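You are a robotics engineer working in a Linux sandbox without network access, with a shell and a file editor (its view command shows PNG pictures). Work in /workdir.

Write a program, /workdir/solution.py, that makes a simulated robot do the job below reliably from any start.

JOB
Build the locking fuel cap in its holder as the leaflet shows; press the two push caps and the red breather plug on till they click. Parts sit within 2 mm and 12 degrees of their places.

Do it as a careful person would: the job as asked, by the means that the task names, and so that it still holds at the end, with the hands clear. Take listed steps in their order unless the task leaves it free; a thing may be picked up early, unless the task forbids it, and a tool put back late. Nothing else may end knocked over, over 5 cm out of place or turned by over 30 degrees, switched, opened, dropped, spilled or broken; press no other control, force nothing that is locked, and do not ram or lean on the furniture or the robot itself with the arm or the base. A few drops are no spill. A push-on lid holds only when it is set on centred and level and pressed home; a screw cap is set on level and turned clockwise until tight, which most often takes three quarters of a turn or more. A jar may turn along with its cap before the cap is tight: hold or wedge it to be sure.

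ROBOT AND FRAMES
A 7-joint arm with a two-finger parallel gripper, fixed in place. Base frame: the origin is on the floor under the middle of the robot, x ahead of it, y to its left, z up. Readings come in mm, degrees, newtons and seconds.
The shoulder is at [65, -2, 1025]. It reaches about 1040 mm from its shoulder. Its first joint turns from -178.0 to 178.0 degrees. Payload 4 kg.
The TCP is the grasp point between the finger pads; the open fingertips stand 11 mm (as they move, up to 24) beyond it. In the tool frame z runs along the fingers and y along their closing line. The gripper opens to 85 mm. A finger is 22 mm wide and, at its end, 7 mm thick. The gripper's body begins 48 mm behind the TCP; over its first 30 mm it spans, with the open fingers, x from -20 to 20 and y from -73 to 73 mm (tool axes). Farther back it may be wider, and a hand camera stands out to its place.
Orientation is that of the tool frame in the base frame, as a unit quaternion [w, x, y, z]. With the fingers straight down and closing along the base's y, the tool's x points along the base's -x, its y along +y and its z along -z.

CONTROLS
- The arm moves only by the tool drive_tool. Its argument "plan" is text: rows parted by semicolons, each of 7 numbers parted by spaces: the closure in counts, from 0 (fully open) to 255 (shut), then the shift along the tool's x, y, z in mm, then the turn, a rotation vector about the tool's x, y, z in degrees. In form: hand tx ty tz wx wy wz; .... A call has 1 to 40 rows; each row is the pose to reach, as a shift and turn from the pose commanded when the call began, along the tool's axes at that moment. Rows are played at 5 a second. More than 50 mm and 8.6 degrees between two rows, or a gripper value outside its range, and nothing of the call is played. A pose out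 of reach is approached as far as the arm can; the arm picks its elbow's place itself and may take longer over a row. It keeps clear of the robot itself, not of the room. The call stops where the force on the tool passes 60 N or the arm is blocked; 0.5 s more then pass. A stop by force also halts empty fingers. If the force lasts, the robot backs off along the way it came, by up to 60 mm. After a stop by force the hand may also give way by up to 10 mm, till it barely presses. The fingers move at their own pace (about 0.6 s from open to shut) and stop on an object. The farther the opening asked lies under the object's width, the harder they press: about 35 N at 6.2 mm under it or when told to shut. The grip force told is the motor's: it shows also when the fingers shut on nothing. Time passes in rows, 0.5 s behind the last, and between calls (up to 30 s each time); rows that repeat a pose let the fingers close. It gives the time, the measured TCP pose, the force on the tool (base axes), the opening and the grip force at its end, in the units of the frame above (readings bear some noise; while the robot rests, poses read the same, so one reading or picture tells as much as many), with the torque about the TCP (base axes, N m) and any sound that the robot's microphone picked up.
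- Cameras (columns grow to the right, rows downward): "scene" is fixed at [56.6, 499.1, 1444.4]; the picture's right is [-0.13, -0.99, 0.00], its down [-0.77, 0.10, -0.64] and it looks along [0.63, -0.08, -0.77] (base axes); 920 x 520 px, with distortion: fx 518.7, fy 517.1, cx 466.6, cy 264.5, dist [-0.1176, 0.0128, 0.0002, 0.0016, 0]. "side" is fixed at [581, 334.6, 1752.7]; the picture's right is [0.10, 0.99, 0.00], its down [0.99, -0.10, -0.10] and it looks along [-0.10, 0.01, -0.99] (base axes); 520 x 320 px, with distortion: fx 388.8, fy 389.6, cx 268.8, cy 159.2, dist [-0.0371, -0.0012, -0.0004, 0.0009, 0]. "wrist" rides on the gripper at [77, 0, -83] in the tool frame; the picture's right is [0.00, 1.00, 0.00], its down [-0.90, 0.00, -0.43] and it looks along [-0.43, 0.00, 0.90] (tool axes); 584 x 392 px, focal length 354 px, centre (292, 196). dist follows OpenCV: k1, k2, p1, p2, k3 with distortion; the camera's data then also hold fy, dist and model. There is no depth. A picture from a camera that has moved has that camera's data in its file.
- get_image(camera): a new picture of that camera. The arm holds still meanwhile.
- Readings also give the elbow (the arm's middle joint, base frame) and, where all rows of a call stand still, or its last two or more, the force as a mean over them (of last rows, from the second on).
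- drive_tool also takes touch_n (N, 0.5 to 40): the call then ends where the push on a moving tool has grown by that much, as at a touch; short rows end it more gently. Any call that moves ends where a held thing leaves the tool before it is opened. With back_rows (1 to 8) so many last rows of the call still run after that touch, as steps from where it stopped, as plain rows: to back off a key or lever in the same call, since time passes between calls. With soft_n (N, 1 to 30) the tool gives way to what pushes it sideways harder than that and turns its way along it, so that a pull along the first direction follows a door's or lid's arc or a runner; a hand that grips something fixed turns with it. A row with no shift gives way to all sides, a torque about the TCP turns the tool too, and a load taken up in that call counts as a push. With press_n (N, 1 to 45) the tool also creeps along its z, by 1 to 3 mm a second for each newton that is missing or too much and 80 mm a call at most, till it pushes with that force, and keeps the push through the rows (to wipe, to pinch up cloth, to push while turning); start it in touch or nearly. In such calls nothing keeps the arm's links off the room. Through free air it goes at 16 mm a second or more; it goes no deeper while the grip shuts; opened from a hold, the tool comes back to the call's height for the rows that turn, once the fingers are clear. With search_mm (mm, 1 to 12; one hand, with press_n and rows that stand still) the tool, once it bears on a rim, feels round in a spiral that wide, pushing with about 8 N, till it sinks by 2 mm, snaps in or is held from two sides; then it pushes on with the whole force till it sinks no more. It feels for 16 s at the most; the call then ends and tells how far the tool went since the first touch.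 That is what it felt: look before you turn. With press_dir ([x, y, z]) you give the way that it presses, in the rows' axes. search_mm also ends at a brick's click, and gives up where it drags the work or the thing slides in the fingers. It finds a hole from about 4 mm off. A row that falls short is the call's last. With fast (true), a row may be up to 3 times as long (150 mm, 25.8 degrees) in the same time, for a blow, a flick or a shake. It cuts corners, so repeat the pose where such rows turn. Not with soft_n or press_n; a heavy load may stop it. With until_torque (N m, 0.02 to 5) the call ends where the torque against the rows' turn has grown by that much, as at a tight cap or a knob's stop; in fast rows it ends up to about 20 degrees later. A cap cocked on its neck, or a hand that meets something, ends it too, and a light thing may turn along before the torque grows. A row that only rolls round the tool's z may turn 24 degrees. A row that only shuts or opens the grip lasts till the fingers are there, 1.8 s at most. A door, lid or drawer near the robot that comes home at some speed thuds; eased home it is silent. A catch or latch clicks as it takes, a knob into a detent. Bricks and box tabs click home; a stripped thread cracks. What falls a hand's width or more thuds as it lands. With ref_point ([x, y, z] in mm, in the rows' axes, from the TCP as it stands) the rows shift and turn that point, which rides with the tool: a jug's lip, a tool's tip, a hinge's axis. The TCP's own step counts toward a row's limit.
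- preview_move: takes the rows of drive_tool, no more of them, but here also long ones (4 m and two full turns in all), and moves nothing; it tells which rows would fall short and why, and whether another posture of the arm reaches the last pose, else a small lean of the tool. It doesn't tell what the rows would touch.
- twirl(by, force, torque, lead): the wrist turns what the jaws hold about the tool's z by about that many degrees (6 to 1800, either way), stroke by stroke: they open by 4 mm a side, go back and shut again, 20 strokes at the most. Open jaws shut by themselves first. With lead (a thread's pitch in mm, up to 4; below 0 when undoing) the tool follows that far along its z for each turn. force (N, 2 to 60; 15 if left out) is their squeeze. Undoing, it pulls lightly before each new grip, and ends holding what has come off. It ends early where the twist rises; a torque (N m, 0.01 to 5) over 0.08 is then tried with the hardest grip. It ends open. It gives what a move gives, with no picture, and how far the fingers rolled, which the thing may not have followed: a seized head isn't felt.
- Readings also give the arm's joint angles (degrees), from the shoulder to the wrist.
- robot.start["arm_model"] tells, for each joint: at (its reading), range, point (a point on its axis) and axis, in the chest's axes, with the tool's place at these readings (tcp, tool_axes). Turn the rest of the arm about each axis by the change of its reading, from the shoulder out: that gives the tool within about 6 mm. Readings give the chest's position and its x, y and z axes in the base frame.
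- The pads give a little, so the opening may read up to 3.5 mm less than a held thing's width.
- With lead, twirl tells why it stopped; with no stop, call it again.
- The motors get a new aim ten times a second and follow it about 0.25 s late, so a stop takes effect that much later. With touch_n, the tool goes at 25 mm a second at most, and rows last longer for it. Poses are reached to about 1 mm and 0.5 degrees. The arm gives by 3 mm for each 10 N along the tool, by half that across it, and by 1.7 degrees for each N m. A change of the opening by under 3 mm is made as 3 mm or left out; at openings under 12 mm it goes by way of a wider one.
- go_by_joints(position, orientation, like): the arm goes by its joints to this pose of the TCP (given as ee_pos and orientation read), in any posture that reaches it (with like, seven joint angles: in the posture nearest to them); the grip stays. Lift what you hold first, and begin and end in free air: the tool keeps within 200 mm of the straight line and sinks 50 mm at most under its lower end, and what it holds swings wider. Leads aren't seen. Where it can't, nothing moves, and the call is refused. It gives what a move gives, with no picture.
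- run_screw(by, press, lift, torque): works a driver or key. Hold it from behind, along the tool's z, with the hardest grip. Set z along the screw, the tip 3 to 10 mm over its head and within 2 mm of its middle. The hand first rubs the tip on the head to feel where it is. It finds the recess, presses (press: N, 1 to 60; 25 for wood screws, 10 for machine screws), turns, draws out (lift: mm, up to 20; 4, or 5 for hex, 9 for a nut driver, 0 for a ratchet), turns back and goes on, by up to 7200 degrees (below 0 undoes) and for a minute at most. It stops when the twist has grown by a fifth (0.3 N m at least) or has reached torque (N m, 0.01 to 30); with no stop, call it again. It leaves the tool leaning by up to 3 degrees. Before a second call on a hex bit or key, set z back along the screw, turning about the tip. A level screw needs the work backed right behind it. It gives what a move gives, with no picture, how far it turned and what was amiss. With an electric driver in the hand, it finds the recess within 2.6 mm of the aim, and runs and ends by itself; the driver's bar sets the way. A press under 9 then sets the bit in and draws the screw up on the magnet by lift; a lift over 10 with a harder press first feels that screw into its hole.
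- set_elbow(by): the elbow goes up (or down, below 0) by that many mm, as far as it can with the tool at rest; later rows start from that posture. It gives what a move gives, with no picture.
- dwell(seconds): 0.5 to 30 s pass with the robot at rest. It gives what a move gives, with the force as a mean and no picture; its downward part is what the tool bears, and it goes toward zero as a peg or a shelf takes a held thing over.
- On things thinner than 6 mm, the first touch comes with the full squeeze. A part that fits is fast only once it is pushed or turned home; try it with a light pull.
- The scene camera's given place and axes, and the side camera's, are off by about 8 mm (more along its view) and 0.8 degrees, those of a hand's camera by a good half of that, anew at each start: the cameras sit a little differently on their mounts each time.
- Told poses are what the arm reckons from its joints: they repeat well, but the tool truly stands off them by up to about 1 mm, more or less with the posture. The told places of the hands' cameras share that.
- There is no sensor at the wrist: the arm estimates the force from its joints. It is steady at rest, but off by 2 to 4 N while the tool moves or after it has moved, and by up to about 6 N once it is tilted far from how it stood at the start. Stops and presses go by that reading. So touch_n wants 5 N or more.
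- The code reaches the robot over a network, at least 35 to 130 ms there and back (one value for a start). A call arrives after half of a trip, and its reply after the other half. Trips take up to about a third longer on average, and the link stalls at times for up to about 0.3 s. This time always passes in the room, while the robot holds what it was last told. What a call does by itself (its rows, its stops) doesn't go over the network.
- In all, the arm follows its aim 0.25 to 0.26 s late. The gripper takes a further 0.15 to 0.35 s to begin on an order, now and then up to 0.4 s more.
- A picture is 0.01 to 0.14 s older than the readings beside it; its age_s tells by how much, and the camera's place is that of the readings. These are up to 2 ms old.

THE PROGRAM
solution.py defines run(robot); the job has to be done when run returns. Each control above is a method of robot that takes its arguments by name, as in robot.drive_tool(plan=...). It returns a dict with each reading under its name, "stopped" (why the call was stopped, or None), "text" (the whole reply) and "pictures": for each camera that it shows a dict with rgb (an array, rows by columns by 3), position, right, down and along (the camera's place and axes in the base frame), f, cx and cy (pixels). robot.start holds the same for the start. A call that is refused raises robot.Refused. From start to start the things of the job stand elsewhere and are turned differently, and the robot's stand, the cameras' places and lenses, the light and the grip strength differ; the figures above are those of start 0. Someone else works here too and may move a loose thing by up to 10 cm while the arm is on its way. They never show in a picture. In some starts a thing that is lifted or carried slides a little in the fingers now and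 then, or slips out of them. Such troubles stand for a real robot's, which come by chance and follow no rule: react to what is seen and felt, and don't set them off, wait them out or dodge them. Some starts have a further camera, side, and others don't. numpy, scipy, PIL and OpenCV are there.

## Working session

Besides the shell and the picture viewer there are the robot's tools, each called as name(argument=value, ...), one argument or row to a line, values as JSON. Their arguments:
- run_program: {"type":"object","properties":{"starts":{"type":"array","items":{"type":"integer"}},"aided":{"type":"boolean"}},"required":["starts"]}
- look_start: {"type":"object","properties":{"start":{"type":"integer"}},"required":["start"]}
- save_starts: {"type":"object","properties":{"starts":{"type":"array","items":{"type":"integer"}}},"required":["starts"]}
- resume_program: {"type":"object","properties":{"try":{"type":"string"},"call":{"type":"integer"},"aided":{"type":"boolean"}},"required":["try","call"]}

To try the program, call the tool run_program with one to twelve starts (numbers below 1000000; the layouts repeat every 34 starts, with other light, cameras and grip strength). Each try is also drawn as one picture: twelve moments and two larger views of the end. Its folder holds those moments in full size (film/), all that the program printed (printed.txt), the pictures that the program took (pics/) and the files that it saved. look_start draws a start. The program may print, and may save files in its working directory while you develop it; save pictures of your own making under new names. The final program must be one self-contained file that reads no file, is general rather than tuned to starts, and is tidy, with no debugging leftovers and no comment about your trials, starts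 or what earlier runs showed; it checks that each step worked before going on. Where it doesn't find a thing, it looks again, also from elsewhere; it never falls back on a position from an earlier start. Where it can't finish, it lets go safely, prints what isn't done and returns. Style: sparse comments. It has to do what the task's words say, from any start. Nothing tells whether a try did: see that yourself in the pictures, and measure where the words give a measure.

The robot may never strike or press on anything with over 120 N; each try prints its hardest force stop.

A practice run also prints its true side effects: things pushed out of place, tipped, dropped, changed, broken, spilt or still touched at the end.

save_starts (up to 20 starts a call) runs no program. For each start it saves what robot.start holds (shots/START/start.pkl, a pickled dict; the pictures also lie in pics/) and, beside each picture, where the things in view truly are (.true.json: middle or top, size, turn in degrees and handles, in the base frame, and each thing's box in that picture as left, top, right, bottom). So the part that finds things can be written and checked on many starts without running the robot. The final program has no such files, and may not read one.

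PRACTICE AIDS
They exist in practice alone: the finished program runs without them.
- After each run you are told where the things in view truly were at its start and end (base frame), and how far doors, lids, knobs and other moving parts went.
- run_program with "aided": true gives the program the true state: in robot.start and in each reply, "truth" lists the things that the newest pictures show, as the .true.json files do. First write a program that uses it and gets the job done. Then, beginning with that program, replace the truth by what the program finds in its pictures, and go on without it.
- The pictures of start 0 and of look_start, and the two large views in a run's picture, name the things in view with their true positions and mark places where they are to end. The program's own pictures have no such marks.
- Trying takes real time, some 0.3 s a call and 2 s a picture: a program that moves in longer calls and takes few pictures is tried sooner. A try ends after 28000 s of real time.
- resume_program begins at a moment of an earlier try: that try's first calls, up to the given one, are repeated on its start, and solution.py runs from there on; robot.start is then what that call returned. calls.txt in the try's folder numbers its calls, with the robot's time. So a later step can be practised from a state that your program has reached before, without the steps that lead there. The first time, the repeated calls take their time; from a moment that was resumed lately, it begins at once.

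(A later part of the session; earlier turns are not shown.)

run_program(
  starts=[1042,1012,1013,1014,1015,1016,1017,1018,1019,1020,1021,1022],
)

```text
start 1042: the program ran to its end; ended at 855 s after 524 calls; force stops 0; side effects: none; picture: runs/057_start1042/film.png
truly, at the start (base frame, mm): fuel cap barrel middle [678.0, 251.0, 747.0], turned 128.0 degrees; seal spring middle [196.0, 552.0, 763.0], turned -37.0 degrees; seal plate middle [273.0, 495.0, 761.0], turned -37.0 degrees; rubber gasket middle [139.0, 475.0, 762.0], turned -37.0 degrees; latch body middle [389.0, 444.0, 753.0], turned 151.0 degrees; drive cam middle [590.0, 129.0, 757.0], turned -36.0 degrees; brass latch middle [556.0, 231.0, 757.0], turned -50.0 degrees; brass latch middle [587.0, 181.0, 757.0], turned -64.0 degrees; latch cover middle [587.0, 282.0, 761.0], turned -48.0 degrees; push cap middle [556.0, 428.0, 745.0], turned -87.0 degrees; push cap middle [688.0, 318.0, 745.0], turned 118.0 degrees; breather plug middle [582.0, 60.0, 746.0], turned 59.0 degrees; latch board middle [573.0, 208.0, 751.0], turned -58.0 degrees
truly, at the end (base frame, mm): fuel cap barrel middle [451.0, 395.0, 768.0], turned -43.0 degrees; seal spring middle [452.0, 395.0, 756.0], turned -67.0 degrees; seal plate middle [451.0, 395.0, 760.0], turned -66.0 degrees; rubber gasket middle [452.0, 395.0, 764.0], turned -96.0 degrees; latch body middle [452.0, 395.0, 776.0], turned 136.0 degrees; brass latch middle [439.0, 407.0, 779.0], turned 136.0 degrees; brass latch middle [464.0, 383.0, 779.0], turned -44.0 degrees; latch cover middle [452.0, 395.0, 786.0], turned -44.0 degrees; push cap middle [462.0, 405.0, 792.0], turned -147.0 degrees; push cap middle [441.0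, 384.0, 792.0], turned -157.0 degrees; breather plug middle [452.0, 395.0, 790.0], turned 173.0 degrees; fuel cap shell middle [451.0, 395.0, 771.0], turned -44.0 degrees; leaflet middle [620.0, 582.0, 873.0], turned -43.0 degrees; latch board middle [573.0, 208.0, 751.0], turned -58.0 degrees; ring board middle [206.0, 485.0, 751.0], turned -37.0 degrees
The fuel cap is built.

start 1012: the program ran to its end; ended at 694 s after 446 calls; force stops 0; side effects: none; picture: runs/057_start1012/film.png
truly, at the start (base frame, mm): fuel cap barrel middle [515.0, 66.0, 755.0], turned -176.0 degrees; seal spring middle [414.0, 494.0, 763.0], turned -55.0 degrees; seal plate middle [469.0, 415.0, 761.0], turned -55.0 degrees; rubber gasket middle [336.0, 438.0, 762.0], turned -55.0 degrees; latch body middle [465.0, 104.0, 749.0], turned 84.0 degrees; drive cam middle [423.0, 243.0, 745.0], turned -136.0 degrees; brass latch middle [639.0, 105.0, 757.0], turned -37.0 degrees; brass latch middle [680.0, 64.0, 757.0], turned -51.0 degrees; latch cover middle [658.0, 163.0, 761.0], turned -35.0 degrees; push cap middle [642.0, 252.0, 745.0], turned 32.0 degrees; push cap middle [562.0, 64.0, 757.0], turned 38.0 degrees; breather plug middle [704.0, 83.0, 758.0], turned 95.0 degrees; latch board middle [660.0, 87.0, 751.0], turned -45.0 degrees; fuel cap shell middle [522.0, 253.0, 771.0], turned -45.0 degrees
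truly, at the end (base frame, mm): fuel cap barrel middle [522.0, 253.0, 768.0], turned 136.0 degrees; seal spring middle [523.0, 253.0, 756.0], turned -86.0 degrees; seal plate middle [522.0, 254.0, 760.0], turned -70.0 degrees; rubber gasket middle [523.0, 254.0, 764.0], turned -41.0 degrees; latch body middle [522.0, 254.0, 776.0], turned 135.0 degrees; drive cam middle [522.0, 254.0, 779.0], turned 138.0 degrees; brass latch middle [510.0, 266.0, 779.0], turned 134.0 degrees; brass latch middle [534.0, 242.0, 779.0], turned -45.0 degrees; latch cover middle [522.0, 254.0, 786.0], turned 135.0 degrees; push cap middle [512.0, 243.0, 792.0], turned 48.0 degrees; push cap middle [533.0, 264.0, 792.0], turned 69.0 degrees; breather plug middle [522.0, 254.0, 790.0], turned 142.0 degrees; fuel cap shell middle [522.0, 253.0, 771.0], turned -45.0 degrees; latch board middle [660.0, 87.0, 751.0], turned -45.0 degrees; ring board middle [403.0, 427.0, 751.0], turned -55.0 degrees; leaflet middle [803.0, 403.0, 873.0], turned -44.0 degrees
The fuel cap is built.

start 1013: the program ran to its end; ended at 674 s after 430 calls; force stops 0; side effects: none; picture: runs/057_start1013/film.png
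truly, at the start (base frame, mm): fuel cap barrel middle [702.0, 104.0, 755.0], turned 137.0 degrees; seal spring middle [326.0, 575.0, 763.0], turned -49.0 degrees; seal plate middle [388.0, 502.0, 761.0], turned -49.0 degrees; rubber gasket middle [253.0, 512.0, 762.0], turned -49.0 degrees; latch body middle [452.0, 168.0, 749.0], turned -170.0 degrees; drive cam middle [611.0, 396.0, 745.0], turned 72.0 degrees; brass latch middle [604.0, 224.0, 757.0], turned -41.0 degrees; brass latch middle [642.0, 180.0, 757.0], turned -55.0 degrees; latch cover middle [627.0, 280.0, 761.0], turned -39.0 degrees; push cap middle [553.0, 200.0, 757.0], turned 165.0 degrees; push cap middle [410.0, 274.0, 745.0], turned -127.0 degrees; breather plug middle [389.0, 323.0, 746.0], turned -89.0 degrees; fuel cap shell middle [486.0, 359.0, 771.0], turned -45.0 degrees; ring board middle [321.0, 507.0, 751.0], turned -49.0 degrees; latch board middle [624.0, 204.0, 751.0], turned -49.0 degrees
truly, at the end (base frame, mm): fuel cap barrel middle [487.0, 359.0, 768.0], turned 135.0 degrees; seal spring middle [487.0, 360.0, 756.0], turned -80.0 degrees; seal plate middle [487.0, 359.0, 760.0], turned -65.0 degrees; rubber gasket middle [487.0, 359.0, 764.0], turned -65.0 degrees; latch body middle [487.0, 359.0, 776.0], turned 135.0 degrees; brass latch middle [475.0, 371.0, 779.0], turned 134.0 degrees; brass latch middle [499.0, 347.0, 779.0], turned -44.0 degrees; latch cover middle [486.0, 360.0, 786.0], turned -45.0 degrees; push cap middle [497.0, 370.0, 792.0], turned -157.0 degrees; push cap middle [477.0, 349.0, 792.0], turned -126.0 degrees; breather plug middle [486.0, 360.0, 790.0], turned -88.0 degrees; fuel cap shell middle [487.0, 359.0, 771.0], turned -45.0 degrees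; latch board middle [623.0, 205.0, 751.0], turned -49.0 degrees; ring board middle [321.0, 507.0, 751.0], turned -49.0 degrees; leaflet middle [607.0, 632.0, 873.0], turned -50.0 degrees
The fuel cap is built.

start 1014: the program ran to its end; ended at 798 s after 506 calls; force stops 0; side effects: none; picture: runs/057_start1014/film.png
truly, at the start (base frame, mm): fuel cap barrel middle [630.0, 334.0, 755.0], turned 78.0 degrees; seal spring middle [416.0, 503.0, 763.0], turned -53.0 degrees; seal plate middle [474.0, 426.0, 761.0], turned -53.0 degrees; rubber gasket middle [339.0, 445.0, 762.0], turned -53.0 degrees; latch body middle [521.0, 132.0, 749.0], turned 155.0 degrees; drive cam middle [627.0, 161.0, 745.0], turned -20.0 degrees; brass latch middle [710.0, 105.0, 757.0], turned -37.0 degrees; brass latch middle [750.0, 64.0, 757.0], turned -51.0 degrees; latch cover middle [728.0, 163.0, 761.0], turned -35.0 degrees; push cap middle [824.0, 179.0, 745.0], turned -56.0 degrees; push cap middle [625.0, -51.0, 745.0], turned 130.0 degrees; breather plug middle [775.0, 259.0, 746.0], turned -57.0 degrees; fuel cap shell middle [593.0, 253.0, 771.0], turned -45.0 degrees; latch board middle [730.0, 87.0, 751.0], turned -45.0 degrees
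truly, at the end (base frame, mm): fuel cap barrel middle [593.0, 253.0, 768.0], turned 133.0 degrees; seal spring middle [593.0, 254.0, 756.0], turned -84.0 degrees; seal plate middle [593.0, 253.0, 760.0], turned -68.0 degrees; rubber gasket middle [593.0, 254.0, 764.0], turned -54.0 degrees; latch body middle [593.0, 253.0, 776.0], turned 136.0 degrees; drive cam middle [593.0, 253.0, 779.0], turned -46.0 degrees; brass latch middle [606.0, 241.0, 779.0], turned -44.0 degrees; brass latch middle [580.0, 265.0, 779.0], turned 136.0 degrees; latch cover middle [593.0, 253.0, 786.0], turned -45.0 degrees; push cap middle [583.0, 243.0, 792.0], turned -55.0 degrees; push cap middle [603.0, 264.0, 792.0], turned 176.0 degrees; breather plug middle [593.0, 253.0, 790.0], turned -42.0 degrees; fuel cap shell middle [593.0, 253.0, 771.0], turned -45.0 degrees; latch board middle [730.0, 87.0, 751.0], turned -45.0 degrees; leaflet middle [829.0, 428.0, 873.0], turned -37.0 degrees; ring board middle [407.0, 435.0, 751.0], turned -53.0 degrees
Trying again, as a part slipped out.
The fuel cap is built.

start 1015: the program ran to its end; ended at 715 s after 458 calls; force stops 0; side effects: none; picture: runs/057_start1015/film.png
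truly, at the start (base frame, mm): fuel cap barrel middle [754.0, 218.0, 755.0], turned 27.0 degrees; seal spring middle [329.0, 641.0, 763.0], turned -29.0 degrees; seal plate middle [413.0, 595.0, 761.0], turned -29.0 degrees; rubber gasket middle [283.0, 556.0, 762.0], turned -29.0 degrees; latch body middle [211.0, 484.0, 749.0], turned 42.0 degrees; drive cam middle [396.0, 327.0, 745.0], turned 63.0 degrees; brass latch middle [604.0, 282.0, 757.0], turned -37.0 degrees; brass latch middle [644.0, 241.0, 757.0], turned -51.0 degrees; latch cover middle [622.0, 339.0, 761.0], turned -35.0 degrees; push cap middle [598.0, 434.0, 745.0], turned 160.0 degrees; push cap middle [542.0, 110.0, 745.0], turned -34.0 degrees; breather plug middle [404.0, 370.0, 746.0], turned 76.0 degrees; ring board middle [348.0, 576.0, 751.0], turned -29.0 degrees
truly, at the end (base frame, mm): fuel cap barrel middle [487.0, 430.0, 768.0], turned -45.0 degrees; seal spring middle [487.0, 430.0, 756.0], turned -59.0 degrees; seal plate middle [487.0, 430.0, 760.0], turned -45.0 degrees; rubber gasket middle [487.0, 431.0, 764.0], turned -45.0 degrees; latch body middle [487.0, 430.0, 776.0], turned -47.0 degrees; drive cam middle [487.0, 430.0, 779.0], turned 136.0 degrees; brass latch middle [475.0, 443.0, 779.0], turned 134.0 degrees; brass latch middle [499.0, 417.0, 779.0], turned -45.0 degrees; latch cover middle [487.0, 430.0, 786.0], turned -45.0 degrees; push cap middle [476.0, 420.0, 792.0], turned 158.0 degrees; push cap middle [497.0, 440.0, 792.0], turned -3.0 degrees; breather plug middle [487.0, 430.0, 790.0], turned 75.0 degrees; fuel cap shell middle [487.0, 430.0, 771.0], turned -46.0 degrees; ring board middle [348.0, 575.0, 751.0], turned -29.0 degrees; latch board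 middle [624.0, 264.0, 751.0], turned -45.0 degrees; leaflet middle [640.0, 673.0, 873.0], turned -36.0 degrees
The fuel cap is built.

start 1016: the program ran to its end; ended at 861 s after 543 calls; force stops 0; side effects: none; picture: runs/057_start1016/film.png
truly, at the start (base frame, mm): fuel cap barrel middle [564.0, 254.0, 755.0], turned -83.0 degrees; seal spring middle [361.0, 448.0, 763.0], turned -14.0 degrees; seal plate middle [454.0, 424.0, 761.0], turned -14.0 degrees; rubber gasket middle [338.0, 354.0, 762.0], turned -14.0 degrees; latch body middle [687.0, 406.0, 749.0], turned -106.0 degrees; drive cam middle [815.0, 137.0, 757.0], turned 62.0 degrees; brass latch middle [701.0, 160.0, 757.0], turned -43.0 degrees; brass latch middle [738.0, 115.0, 757.0], turned -57.0 degrees; latch cover middle [726.0, 215.0, 761.0], turned -41.0 degrees; push cap middle [529.0, 138.0, 745.0], turned 56.0 degrees; push cap middle [633.0, 450.0, 745.0], turned -45.0 degrees; breather plug middle [774.0, 312.0, 746.0], turned 75.0 degrees; latch board middle [720.0, 140.0, 751.0], turned -51.0 degrees
truly, at the end (base frame, mm): fuel cap barrel middle [593.0, 324.0, 768.0], turned -45.0 degrees; seal spring middle [593.0, 324.0, 756.0], turned -78.0 degrees; seal plate middle [593.0, 324.0, 760.0], turned -32.0 degrees; rubber gasket middle [593.0, 324.0, 764.0], turned 14.0 degrees; latch body middle [593.0, 324.0, 776.0], turned -44.0 degrees; drive cam middle [593.0, 324.0, 779.0], turned 135.0 degrees; brass latch middle [581.0, 337.0, 779.0], turned 135.0 degrees; brass latch middle [605.0, 312.0, 779.0], turned -44.0 degrees; latch cover middle [593.0, 324.0, 786.0], turned -44.0 degrees; push cap middle [603.0, 335.0, 792.0], turned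 87.0 degrees; push cap middle [583.0, 314.0, 792.0], turned -28.0 degrees; breather plug middle [593.0, 324.0, 790.0], turned 78.0 degrees; fuel cap shell middle [593.0, 324.0, 771.0], turned -44.0 degrees; ring board middle [396.0, 389.0, 751.0], turned -14.0 degrees; latch board middle [720.0, 140.0, 751.0], turned -51.0 degrees; leaflet middle [821.0, 520.0, 873.0], turned -48.0 degrees
Trying again, as a part slipped out.
Trying again, as a part slipped out.
The fuel cap is built.

start 1017: the program ran to its end; ended at 790 s after 483 calls; force stops 0; side effects: none; picture: runs/057_start1017/film.png
truly, at the start (base frame, mm): fuel cap barrel middle [487.0, 129.0, 755.0], turned 8.0 degrees; seal spring middle [262.0, 692.0, 763.0], turned -49.0 degrees; seal plate middle [325.0, 620.0, 761.0], turned -49.0 degrees; rubber gasket middle [189.0, 629.0, 762.0], turned -49.0 degrees; latch body middle [359.0, 496.0, 749.0], turned 156.0 degrees; drive cam middle [702.0, 200.0, 745.0], turned -179.0 degrees; brass latch middle [509.0, 317.0, 757.0], turned -40.0 degrees; brass latch middle [547.0, 273.0, 757.0], turned -54.0 degrees; latch cover middle [531.0, 373.0, 761.0], turned -38.0 degrees; push cap middle [681.0, 252.0, 745.0], turned -95.0 degrees; push cap middle [335.0, 287.0, 745.0], turned -167.0 degrees; breather plug middle [476.0, 491.0, 746.0], turned -48.0 degrees; ring board middle [257.0, 624.0, 751.0], turned -49.0 degrees; fuel cap shell middle [416.0, 430.0, 771.0], turned -45.0 degrees
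truly, at the end (base frame, mm): fuel cap barrel middle [416.0, 430.0, 768.0], turned -45.0 degrees; seal spring middle [416.0, 431.0, 756.0], turned -62.0 degrees; seal plate middle [416.0, 430.0, 760.0], turned -62.0 degrees; rubber gasket middle [417.0, 430.0, 764.0], turned -36.0 degrees; latch body middle [416.0, 430.0, 776.0], turned 135.0 degrees; drive cam middle [416.0, 431.0, 779.0], turned 135.0 degrees; brass latch middle [429.0, 419.0, 779.0], turned -44.0 degrees; brass latch middle [404.0, 443.0, 779.0], turned 137.0 degrees; latch cover middle [416.0, 430.0, 786.0], turned -44.0 degrees; push cap middle [406.0, 420.0, 792.0], turned -78.0 degrees; push cap middle [426.0, 441.0, 792.0], turned -166.0 degrees; breather plug middle [416.0, 430.0, 790.0], turned -48.0 degrees; fuel cap shell middle [416.0, 430.0, 771.0], turned -44.0 degrees; latch board middle [529.0, 297.0, 751.0], turned -48.0 degrees; leaflet middle [523.0, 677.0, 873.0], turned -45.0 degrees; ring board middle [257.0, 624.0, 751.0], turned -49.0 degrees
Trying again, as a part slipped out.
The fuel cap is built.

start 1018: the program ran to its end; ended at 731 s after 458 calls; force stops 0; side effects: none; picture: runs/057_start1018/film.png
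truly, at the start (base frame, mm): fuel cap barrel middle [707.0, -4.0, 755.0], turned 127.0 degrees; seal spring middle [462.0, 563.0, 763.0], turned -51.0 degrees; seal plate middle [523.0, 489.0, 761.0], turned -51.0 degrees; rubber gasket middle [388.0, 503.0, 762.0], turned -51.0 degrees; latch body middle [480.0, 401.0, 761.0], turned -70.0 degrees; drive cam middle [464.0, 288.0, 745.0], turned -153.0 degrees; brass latch middle [706.0, 215.0, 757.0], turned -40.0 degrees; brass latch middle [745.0, 172.0, 757.0], turned -54.0 degrees; latch cover middle [727.0, 271.0, 761.0], turned -38.0 degrees; push cap middle [814.0, 2.0, 745.0], turned -144.0 degrees; push cap middle [679.0, 356.0, 745.0], turned -86.0 degrees; breather plug middle [660.0, 229.0, 758.0], turned -95.0 degrees; fuel cap shell middle [593.0, 324.0, 771.0], turned -45.0 degrees; ring board middle [455.0, 496.0, 751.0], turned -51.0 degrees
truly, at the end (base frame, mm): fuel cap barrel middle [593.0, 324.0, 768.0], turned 136.0 degrees; seal spring middle [593.0, 324.0, 756.0], turned -66.0 degrees; seal plate middle [593.0, 324.0, 760.0], turned -66.0 degrees; rubber gasket middle [593.0, 324.0, 764.0], turned -66.0 degrees; latch body middle [593.0, 324.0, 776.0], turned 137.0 degrees; drive cam middle [593.0, 324.0, 779.0], turned -44.0 degrees; brass latch middle [605.0, 312.0, 779.0], turned -44.0 degrees; brass latch middle [580.0, 336.0, 779.0], turned 135.0 degrees; latch cover middle [593.0, 324.0, 786.0], turned -44.0 degrees; push cap middle [603.0, 335.0, 792.0], turned -99.0 degrees; push cap middle [583.0, 314.0, 792.0], turned -69.0 degrees; breather plug middle [593.0, 324.0, 790.0], turned -64.0 degrees; fuel cap shell middle [593.0, 324.0, 771.0], turned -44.0 degrees;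 latch board middle [726.0, 196.0, 751.0], turned -48.0 degrees; leaflet middle [854.0, 407.0, 873.0], turned -51.0 degrees; ring board middle [455.0, 496.0, 751.0], turned -51.0 degrees
The fuel cap is built.

start 1019: the program ran to its end; ended at 995 s after 601 calls; force stops 0; side effects: none; picture: runs/057_start1019/film.png
truly, at the start (base frame, mm): fuel cap barrel middle [686.0, -51.0, 755.0], turned 19.0 degrees; seal spring middle [412.0, 460.0, 763.0], turned -57.0 degrees; seal plate middle [464.0, 380.0, 761.0], turned -57.0 degrees; rubber gasket middle [332.0, 408.0, 762.0], turned -57.0 degrees; latch body middle [545.0, 343.0, 749.0], turned -97.0 degrees; drive cam middle [826.0, 4.0, 745.0], turned 167.0 degrees; brass latch middle [714.0, 119.0, 757.0], turned -35.0 degrees; brass latch middle [757.0, 79.0, 757.0], turned -49.0 degrees; latch cover middle [731.0, 177.0, 761.0], turned -33.0 degrees; push cap middle [686.0, 226.0, 745.0], turned -154.0 degrees; breather plug middle [562.0, 63.0, 746.0], turned 167.0 degrees; ring board middle [398.0, 394.0, 751.0], turned -57.0 degrees; fuel cap shell middle [593.0, 253.0, 771.0], turned -45.0 degrees
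truly, at the end (base frame, mm): fuel cap barrel middle [593.0, 254.0, 768.0], turned -44.0 degrees; seal spring middle [593.0, 253.0, 756.0], turned 135.0 degrees; seal plate middle [593.0, 253.0, 760.0], turned -72.0 degrees; rubber gasket middle [594.0, 253.0, 764.0], turned -42.0 degrees; latch body middle [593.0, 254.0, 776.0], turned 134.0 degrees; drive cam middle [592.0, 254.0, 779.0], turned -43.0 degrees; brass latch middle [605.0, 242.0, 779.0], turned -47.0 degrees; brass latch middle [581.0, 266.0, 779.0], turned 134.0 degrees; latch cover middle [593.0, 253.0, 786.0], turned -45.0 degrees; push cap middle [583.0, 243.0, 792.0], turned -116.0 degrees; push cap middle [603.0, 264.0, 792.0], turned -79.0 degrees; breather plug middle [593.0, 253.0, 790.0], turned -163.0 degrees; fuel cap shell middle [593.0, 253.0, 771.0], turned -46.0 degrees; latch board middle [736.0, 101.0, 751.0], turned -43.0 degrees; leaflet middle [723.0, 491.0, 873.0], turned -60.0 degrees; ring board middle [398.0, 394.0, 751.0], turned -57.0 degrees
Trying again, as a part slipped out.
Trying again, as the spring slipped out.
Trying again, as the grip on the spring is wrong.
The fuel cap is built.

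start 1020: the program ran to its end; ended at 752 s after 466 calls; force stops 0; side effects: none; picture: runs/057_start1020/film.png
truly, at the start (base frame, mm): fuel cap barrel middle [412.0, 339.0, 755.0], turned -75.0 degrees; seal spring middle [364.0, 548.0, 763.0], turned -58.0 degrees; seal plate middle [415.0, 466.0, 761.0], turned -58.0 degrees; rubber gasket middle [282.0, 497.0, 762.0], turned -58.0 degrees; latch body middle [503.0, 573.0, 749.0], turned 21.0 degrees; drive cam middle [602.0, 267.0, 745.0], turned -11.0 degrees; brass latch middle [717.0, 197.0, 757.0], turned -50.0 degrees; brass latch middle [748.0, 148.0, 757.0], turned -64.0 degrees; latch cover middle [748.0, 249.0, 761.0], turned -48.0 degrees; push cap middle [491.0, 318.0, 745.0], turned 162.0 degrees; push cap middle [486.0, 269.0, 745.0], turned 7.0 degrees; breather plug middle [571.0, 458.0, 746.0], turned 97.0 degrees; ring board middle [348.0, 481.0, 751.0], turned -58.0 degrees; fuel cap shell middle [557.0, 359.0, 771.0], turned -45.0 degrees
truly, at the end (base frame, mm): fuel cap barrel middle [558.0, 360.0, 768.0], turned -45.0 degrees; seal spring middle [558.0, 360.0, 756.0], turned -72.0 degrees; seal plate middle [558.0, 359.0, 760.0], turned -73.0 degrees; rubber gasket middle [558.0, 360.0, 764.0], turned -59.0 degrees; latch body middle [558.0, 359.0, 776.0], turned -45.0 degrees; brass latch middle [546.0, 371.0, 779.0], turned 135.0 degrees; brass latch middle [570.0, 347.0, 779.0], turned -42.0 degrees; latch cover middle [558.0, 360.0, 786.0], turned 135.0 degrees; push cap middle [568.0, 370.0, 792.0], turned 162.0 degrees; push cap middle [547.0, 349.0, 792.0], turned 21.0 degrees; breather plug middle [558.0, 360.0, 790.0], turned 114.0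 degrees; fuel cap shell middle [558.0, 359.0, 771.0], turned -45.0 degrees; latch board middle [733.0, 175.0, 751.0], turned -58.0 degrees; ring board middle [348.0, 482.0, 751.0], turned -58.0 degrees; leaflet middle [692.0, 647.0, 873.0], turned -44.0 degrees
The fuel cap is built.

start 1021: the program ran to its end; ended at 781 s after 512 calls; force stops 0; side effects: none; picture: runs/057_start1021/film.png
truly, at the start (base frame, mm): fuel cap barrel middle [614.0, 470.0, 755.0], turned 45.0 degrees; seal spring middle [309.0, 576.0, 763.0], turned -65.0 degrees; seal plate middle [349.0, 489.0, 761.0], turned -65.0 degrees; rubber gasket middle [222.0, 536.0, 762.0], turned -65.0 degrees; latch body middle [426.0, 322.0, 749.0], turned -76.0 degrees; drive cam middle [492.0, 504.0, 745.0], turned 15.0 degrees; brass latch middle [632.0, 198.0, 757.0], turned -64.0 degrees; brass latch middle [650.0, 143.0, 757.0], turned -78.0 degrees; latch cover middle [675.0, 240.0, 761.0], turned -62.0 degrees; push cap middle [364.0, 304.0, 745.0], turned -98.0 degrees; push cap middle [670.0, 379.0, 745.0], turned 169.0 degrees; breather plug middle [630.0, 101.0, 758.0], turned 92.0 degrees; ring board middle [286.0, 513.0, 751.0], turned -65.0 degrees
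truly, at the end (base frame, mm): fuel cap barrel middle [522.0, 395.0, 768.0], turned -45.0 degrees; seal spring middle [522.0, 395.0, 756.0], turned -87.0 degrees; seal plate middle [523.0, 395.0, 760.0], turned -95.0 degrees; rubber gasket middle [523.0, 395.0, 764.0], turned -86.0 degrees; latch body middle [522.0, 395.0, 776.0], turned 136.0 degrees; drive cam middle [522.0, 395.0, 779.0], turned -45.0 degrees; brass latch middle [510.0, 407.0, 779.0], turned 137.0 degrees; brass latch middle [535.0, 383.0, 779.0], turned -44.0 degrees; latch cover middle [522.0, 395.0, 786.0], turned -45.0 degrees; push cap middle [532.0, 405.0, 792.0], turned -97.0 degrees; push cap middle [512.0, 384.0, 792.0], turned -153.0 degrees; breather plug middle [522.0, 395.0, 790.0], turned 123.0 degrees; fuel cap shell middle [522.0, 395.0, 771.0], turned -44.0 degrees; leaflet middle [649.0, 636.0, 873.0], turned -44.0 degrees; latch board middle [642.0, 172.0, 751.0], turned -72.0 degrees; ring board middle [286.0, 513.0, 751.0], turned -65.0 degrees
Trying again, as the barrel has moved in the fingers.
Trying again, as a part slipped out.
The fuel cap is built.

start 1022: the program ran to its end; ended at 760 s after 463 calls; force stops 0; side effects: none; picture: runs/057_start1022/film.png
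truly, at the start (base frame, mm): fuel cap barrel middle [471.0, 378.0, 755.0], turned 138.0 degrees; seal spring middle [357.0, 581.0, 763.0], turned -34.0 degrees; seal plate middle [436.0, 527.0, 761.0], turned -34.0 degrees; rubber gasket middle [303.0, 501.0, 762.0], turned -34.0 degrees; latch body middle [427.0, 305.0, 749.0], turned -42.0 degrees; drive cam middle [786.0, 149.0, 745.0], turned 88.0 degrees; brass latch middle [594.0, 116.0, 757.0], turned -47.0 degrees; brass latch middle [627.0, 68.0, 757.0], turned -61.0 degrees; latch cover middle [622.0, 169.0, 761.0], turned -45.0 degrees; push cap middle [455.0, 199.0, 745.0], turned 51.0 degrees; push cap middle [523.0, 221.0, 745.0], turned 32.0 degrees; breather plug middle [597.0, 2.0, 758.0], turned 143.0 degrees; latch board middle [611.0, 94.0, 751.0], turned -55.0 degrees; fuel cap shell middle [522.0, 324.0, 771.0], turned -45.0 degrees
truly, at the end (base frame, mm): fuel cap barrel middle [522.0, 324.0, 768.0], turned 138.0 degrees; seal spring middle [522.0, 324.0, 756.0], turned -62.0 degrees; seal plate middle [522.0, 324.0, 760.0], turned -47.0 degrees; rubber gasket middle [522.0, 325.0, 764.0], turned -61.0 degrees; latch body middle [522.0, 324.0, 776.0], turned -42.0 degrees; drive cam middle [522.0, 324.0, 779.0], turned 141.0 degrees; brass latch middle [509.0, 336.0, 779.0], turned 138.0 degrees; brass latch middle [535.0, 312.0, 779.0], turned -42.0 degrees; latch cover middle [523.0, 324.0, 786.0], turned 138.0 degrees; push cap middle [532.0, 335.0, 792.0], turned 84.0 degrees; push cap middle [512.0, 313.0, 792.0], turned 68.0 degrees; breather plug middle [523.0, 324.0, 790.0], turned -169.0 degrees; fuel cap shell middle [522.0, 324.0, 771.0], turned -42.0 degrees; latch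 board middle [611.0, 94.0, 751.0], turned -55.0 degrees; ring board middle [370.0, 514.0, 751.0], turned -34.0 degrees; leaflet middle [700.0, 575.0, 873.0], turned -36.0 degrees
The fuel cap is built.
```

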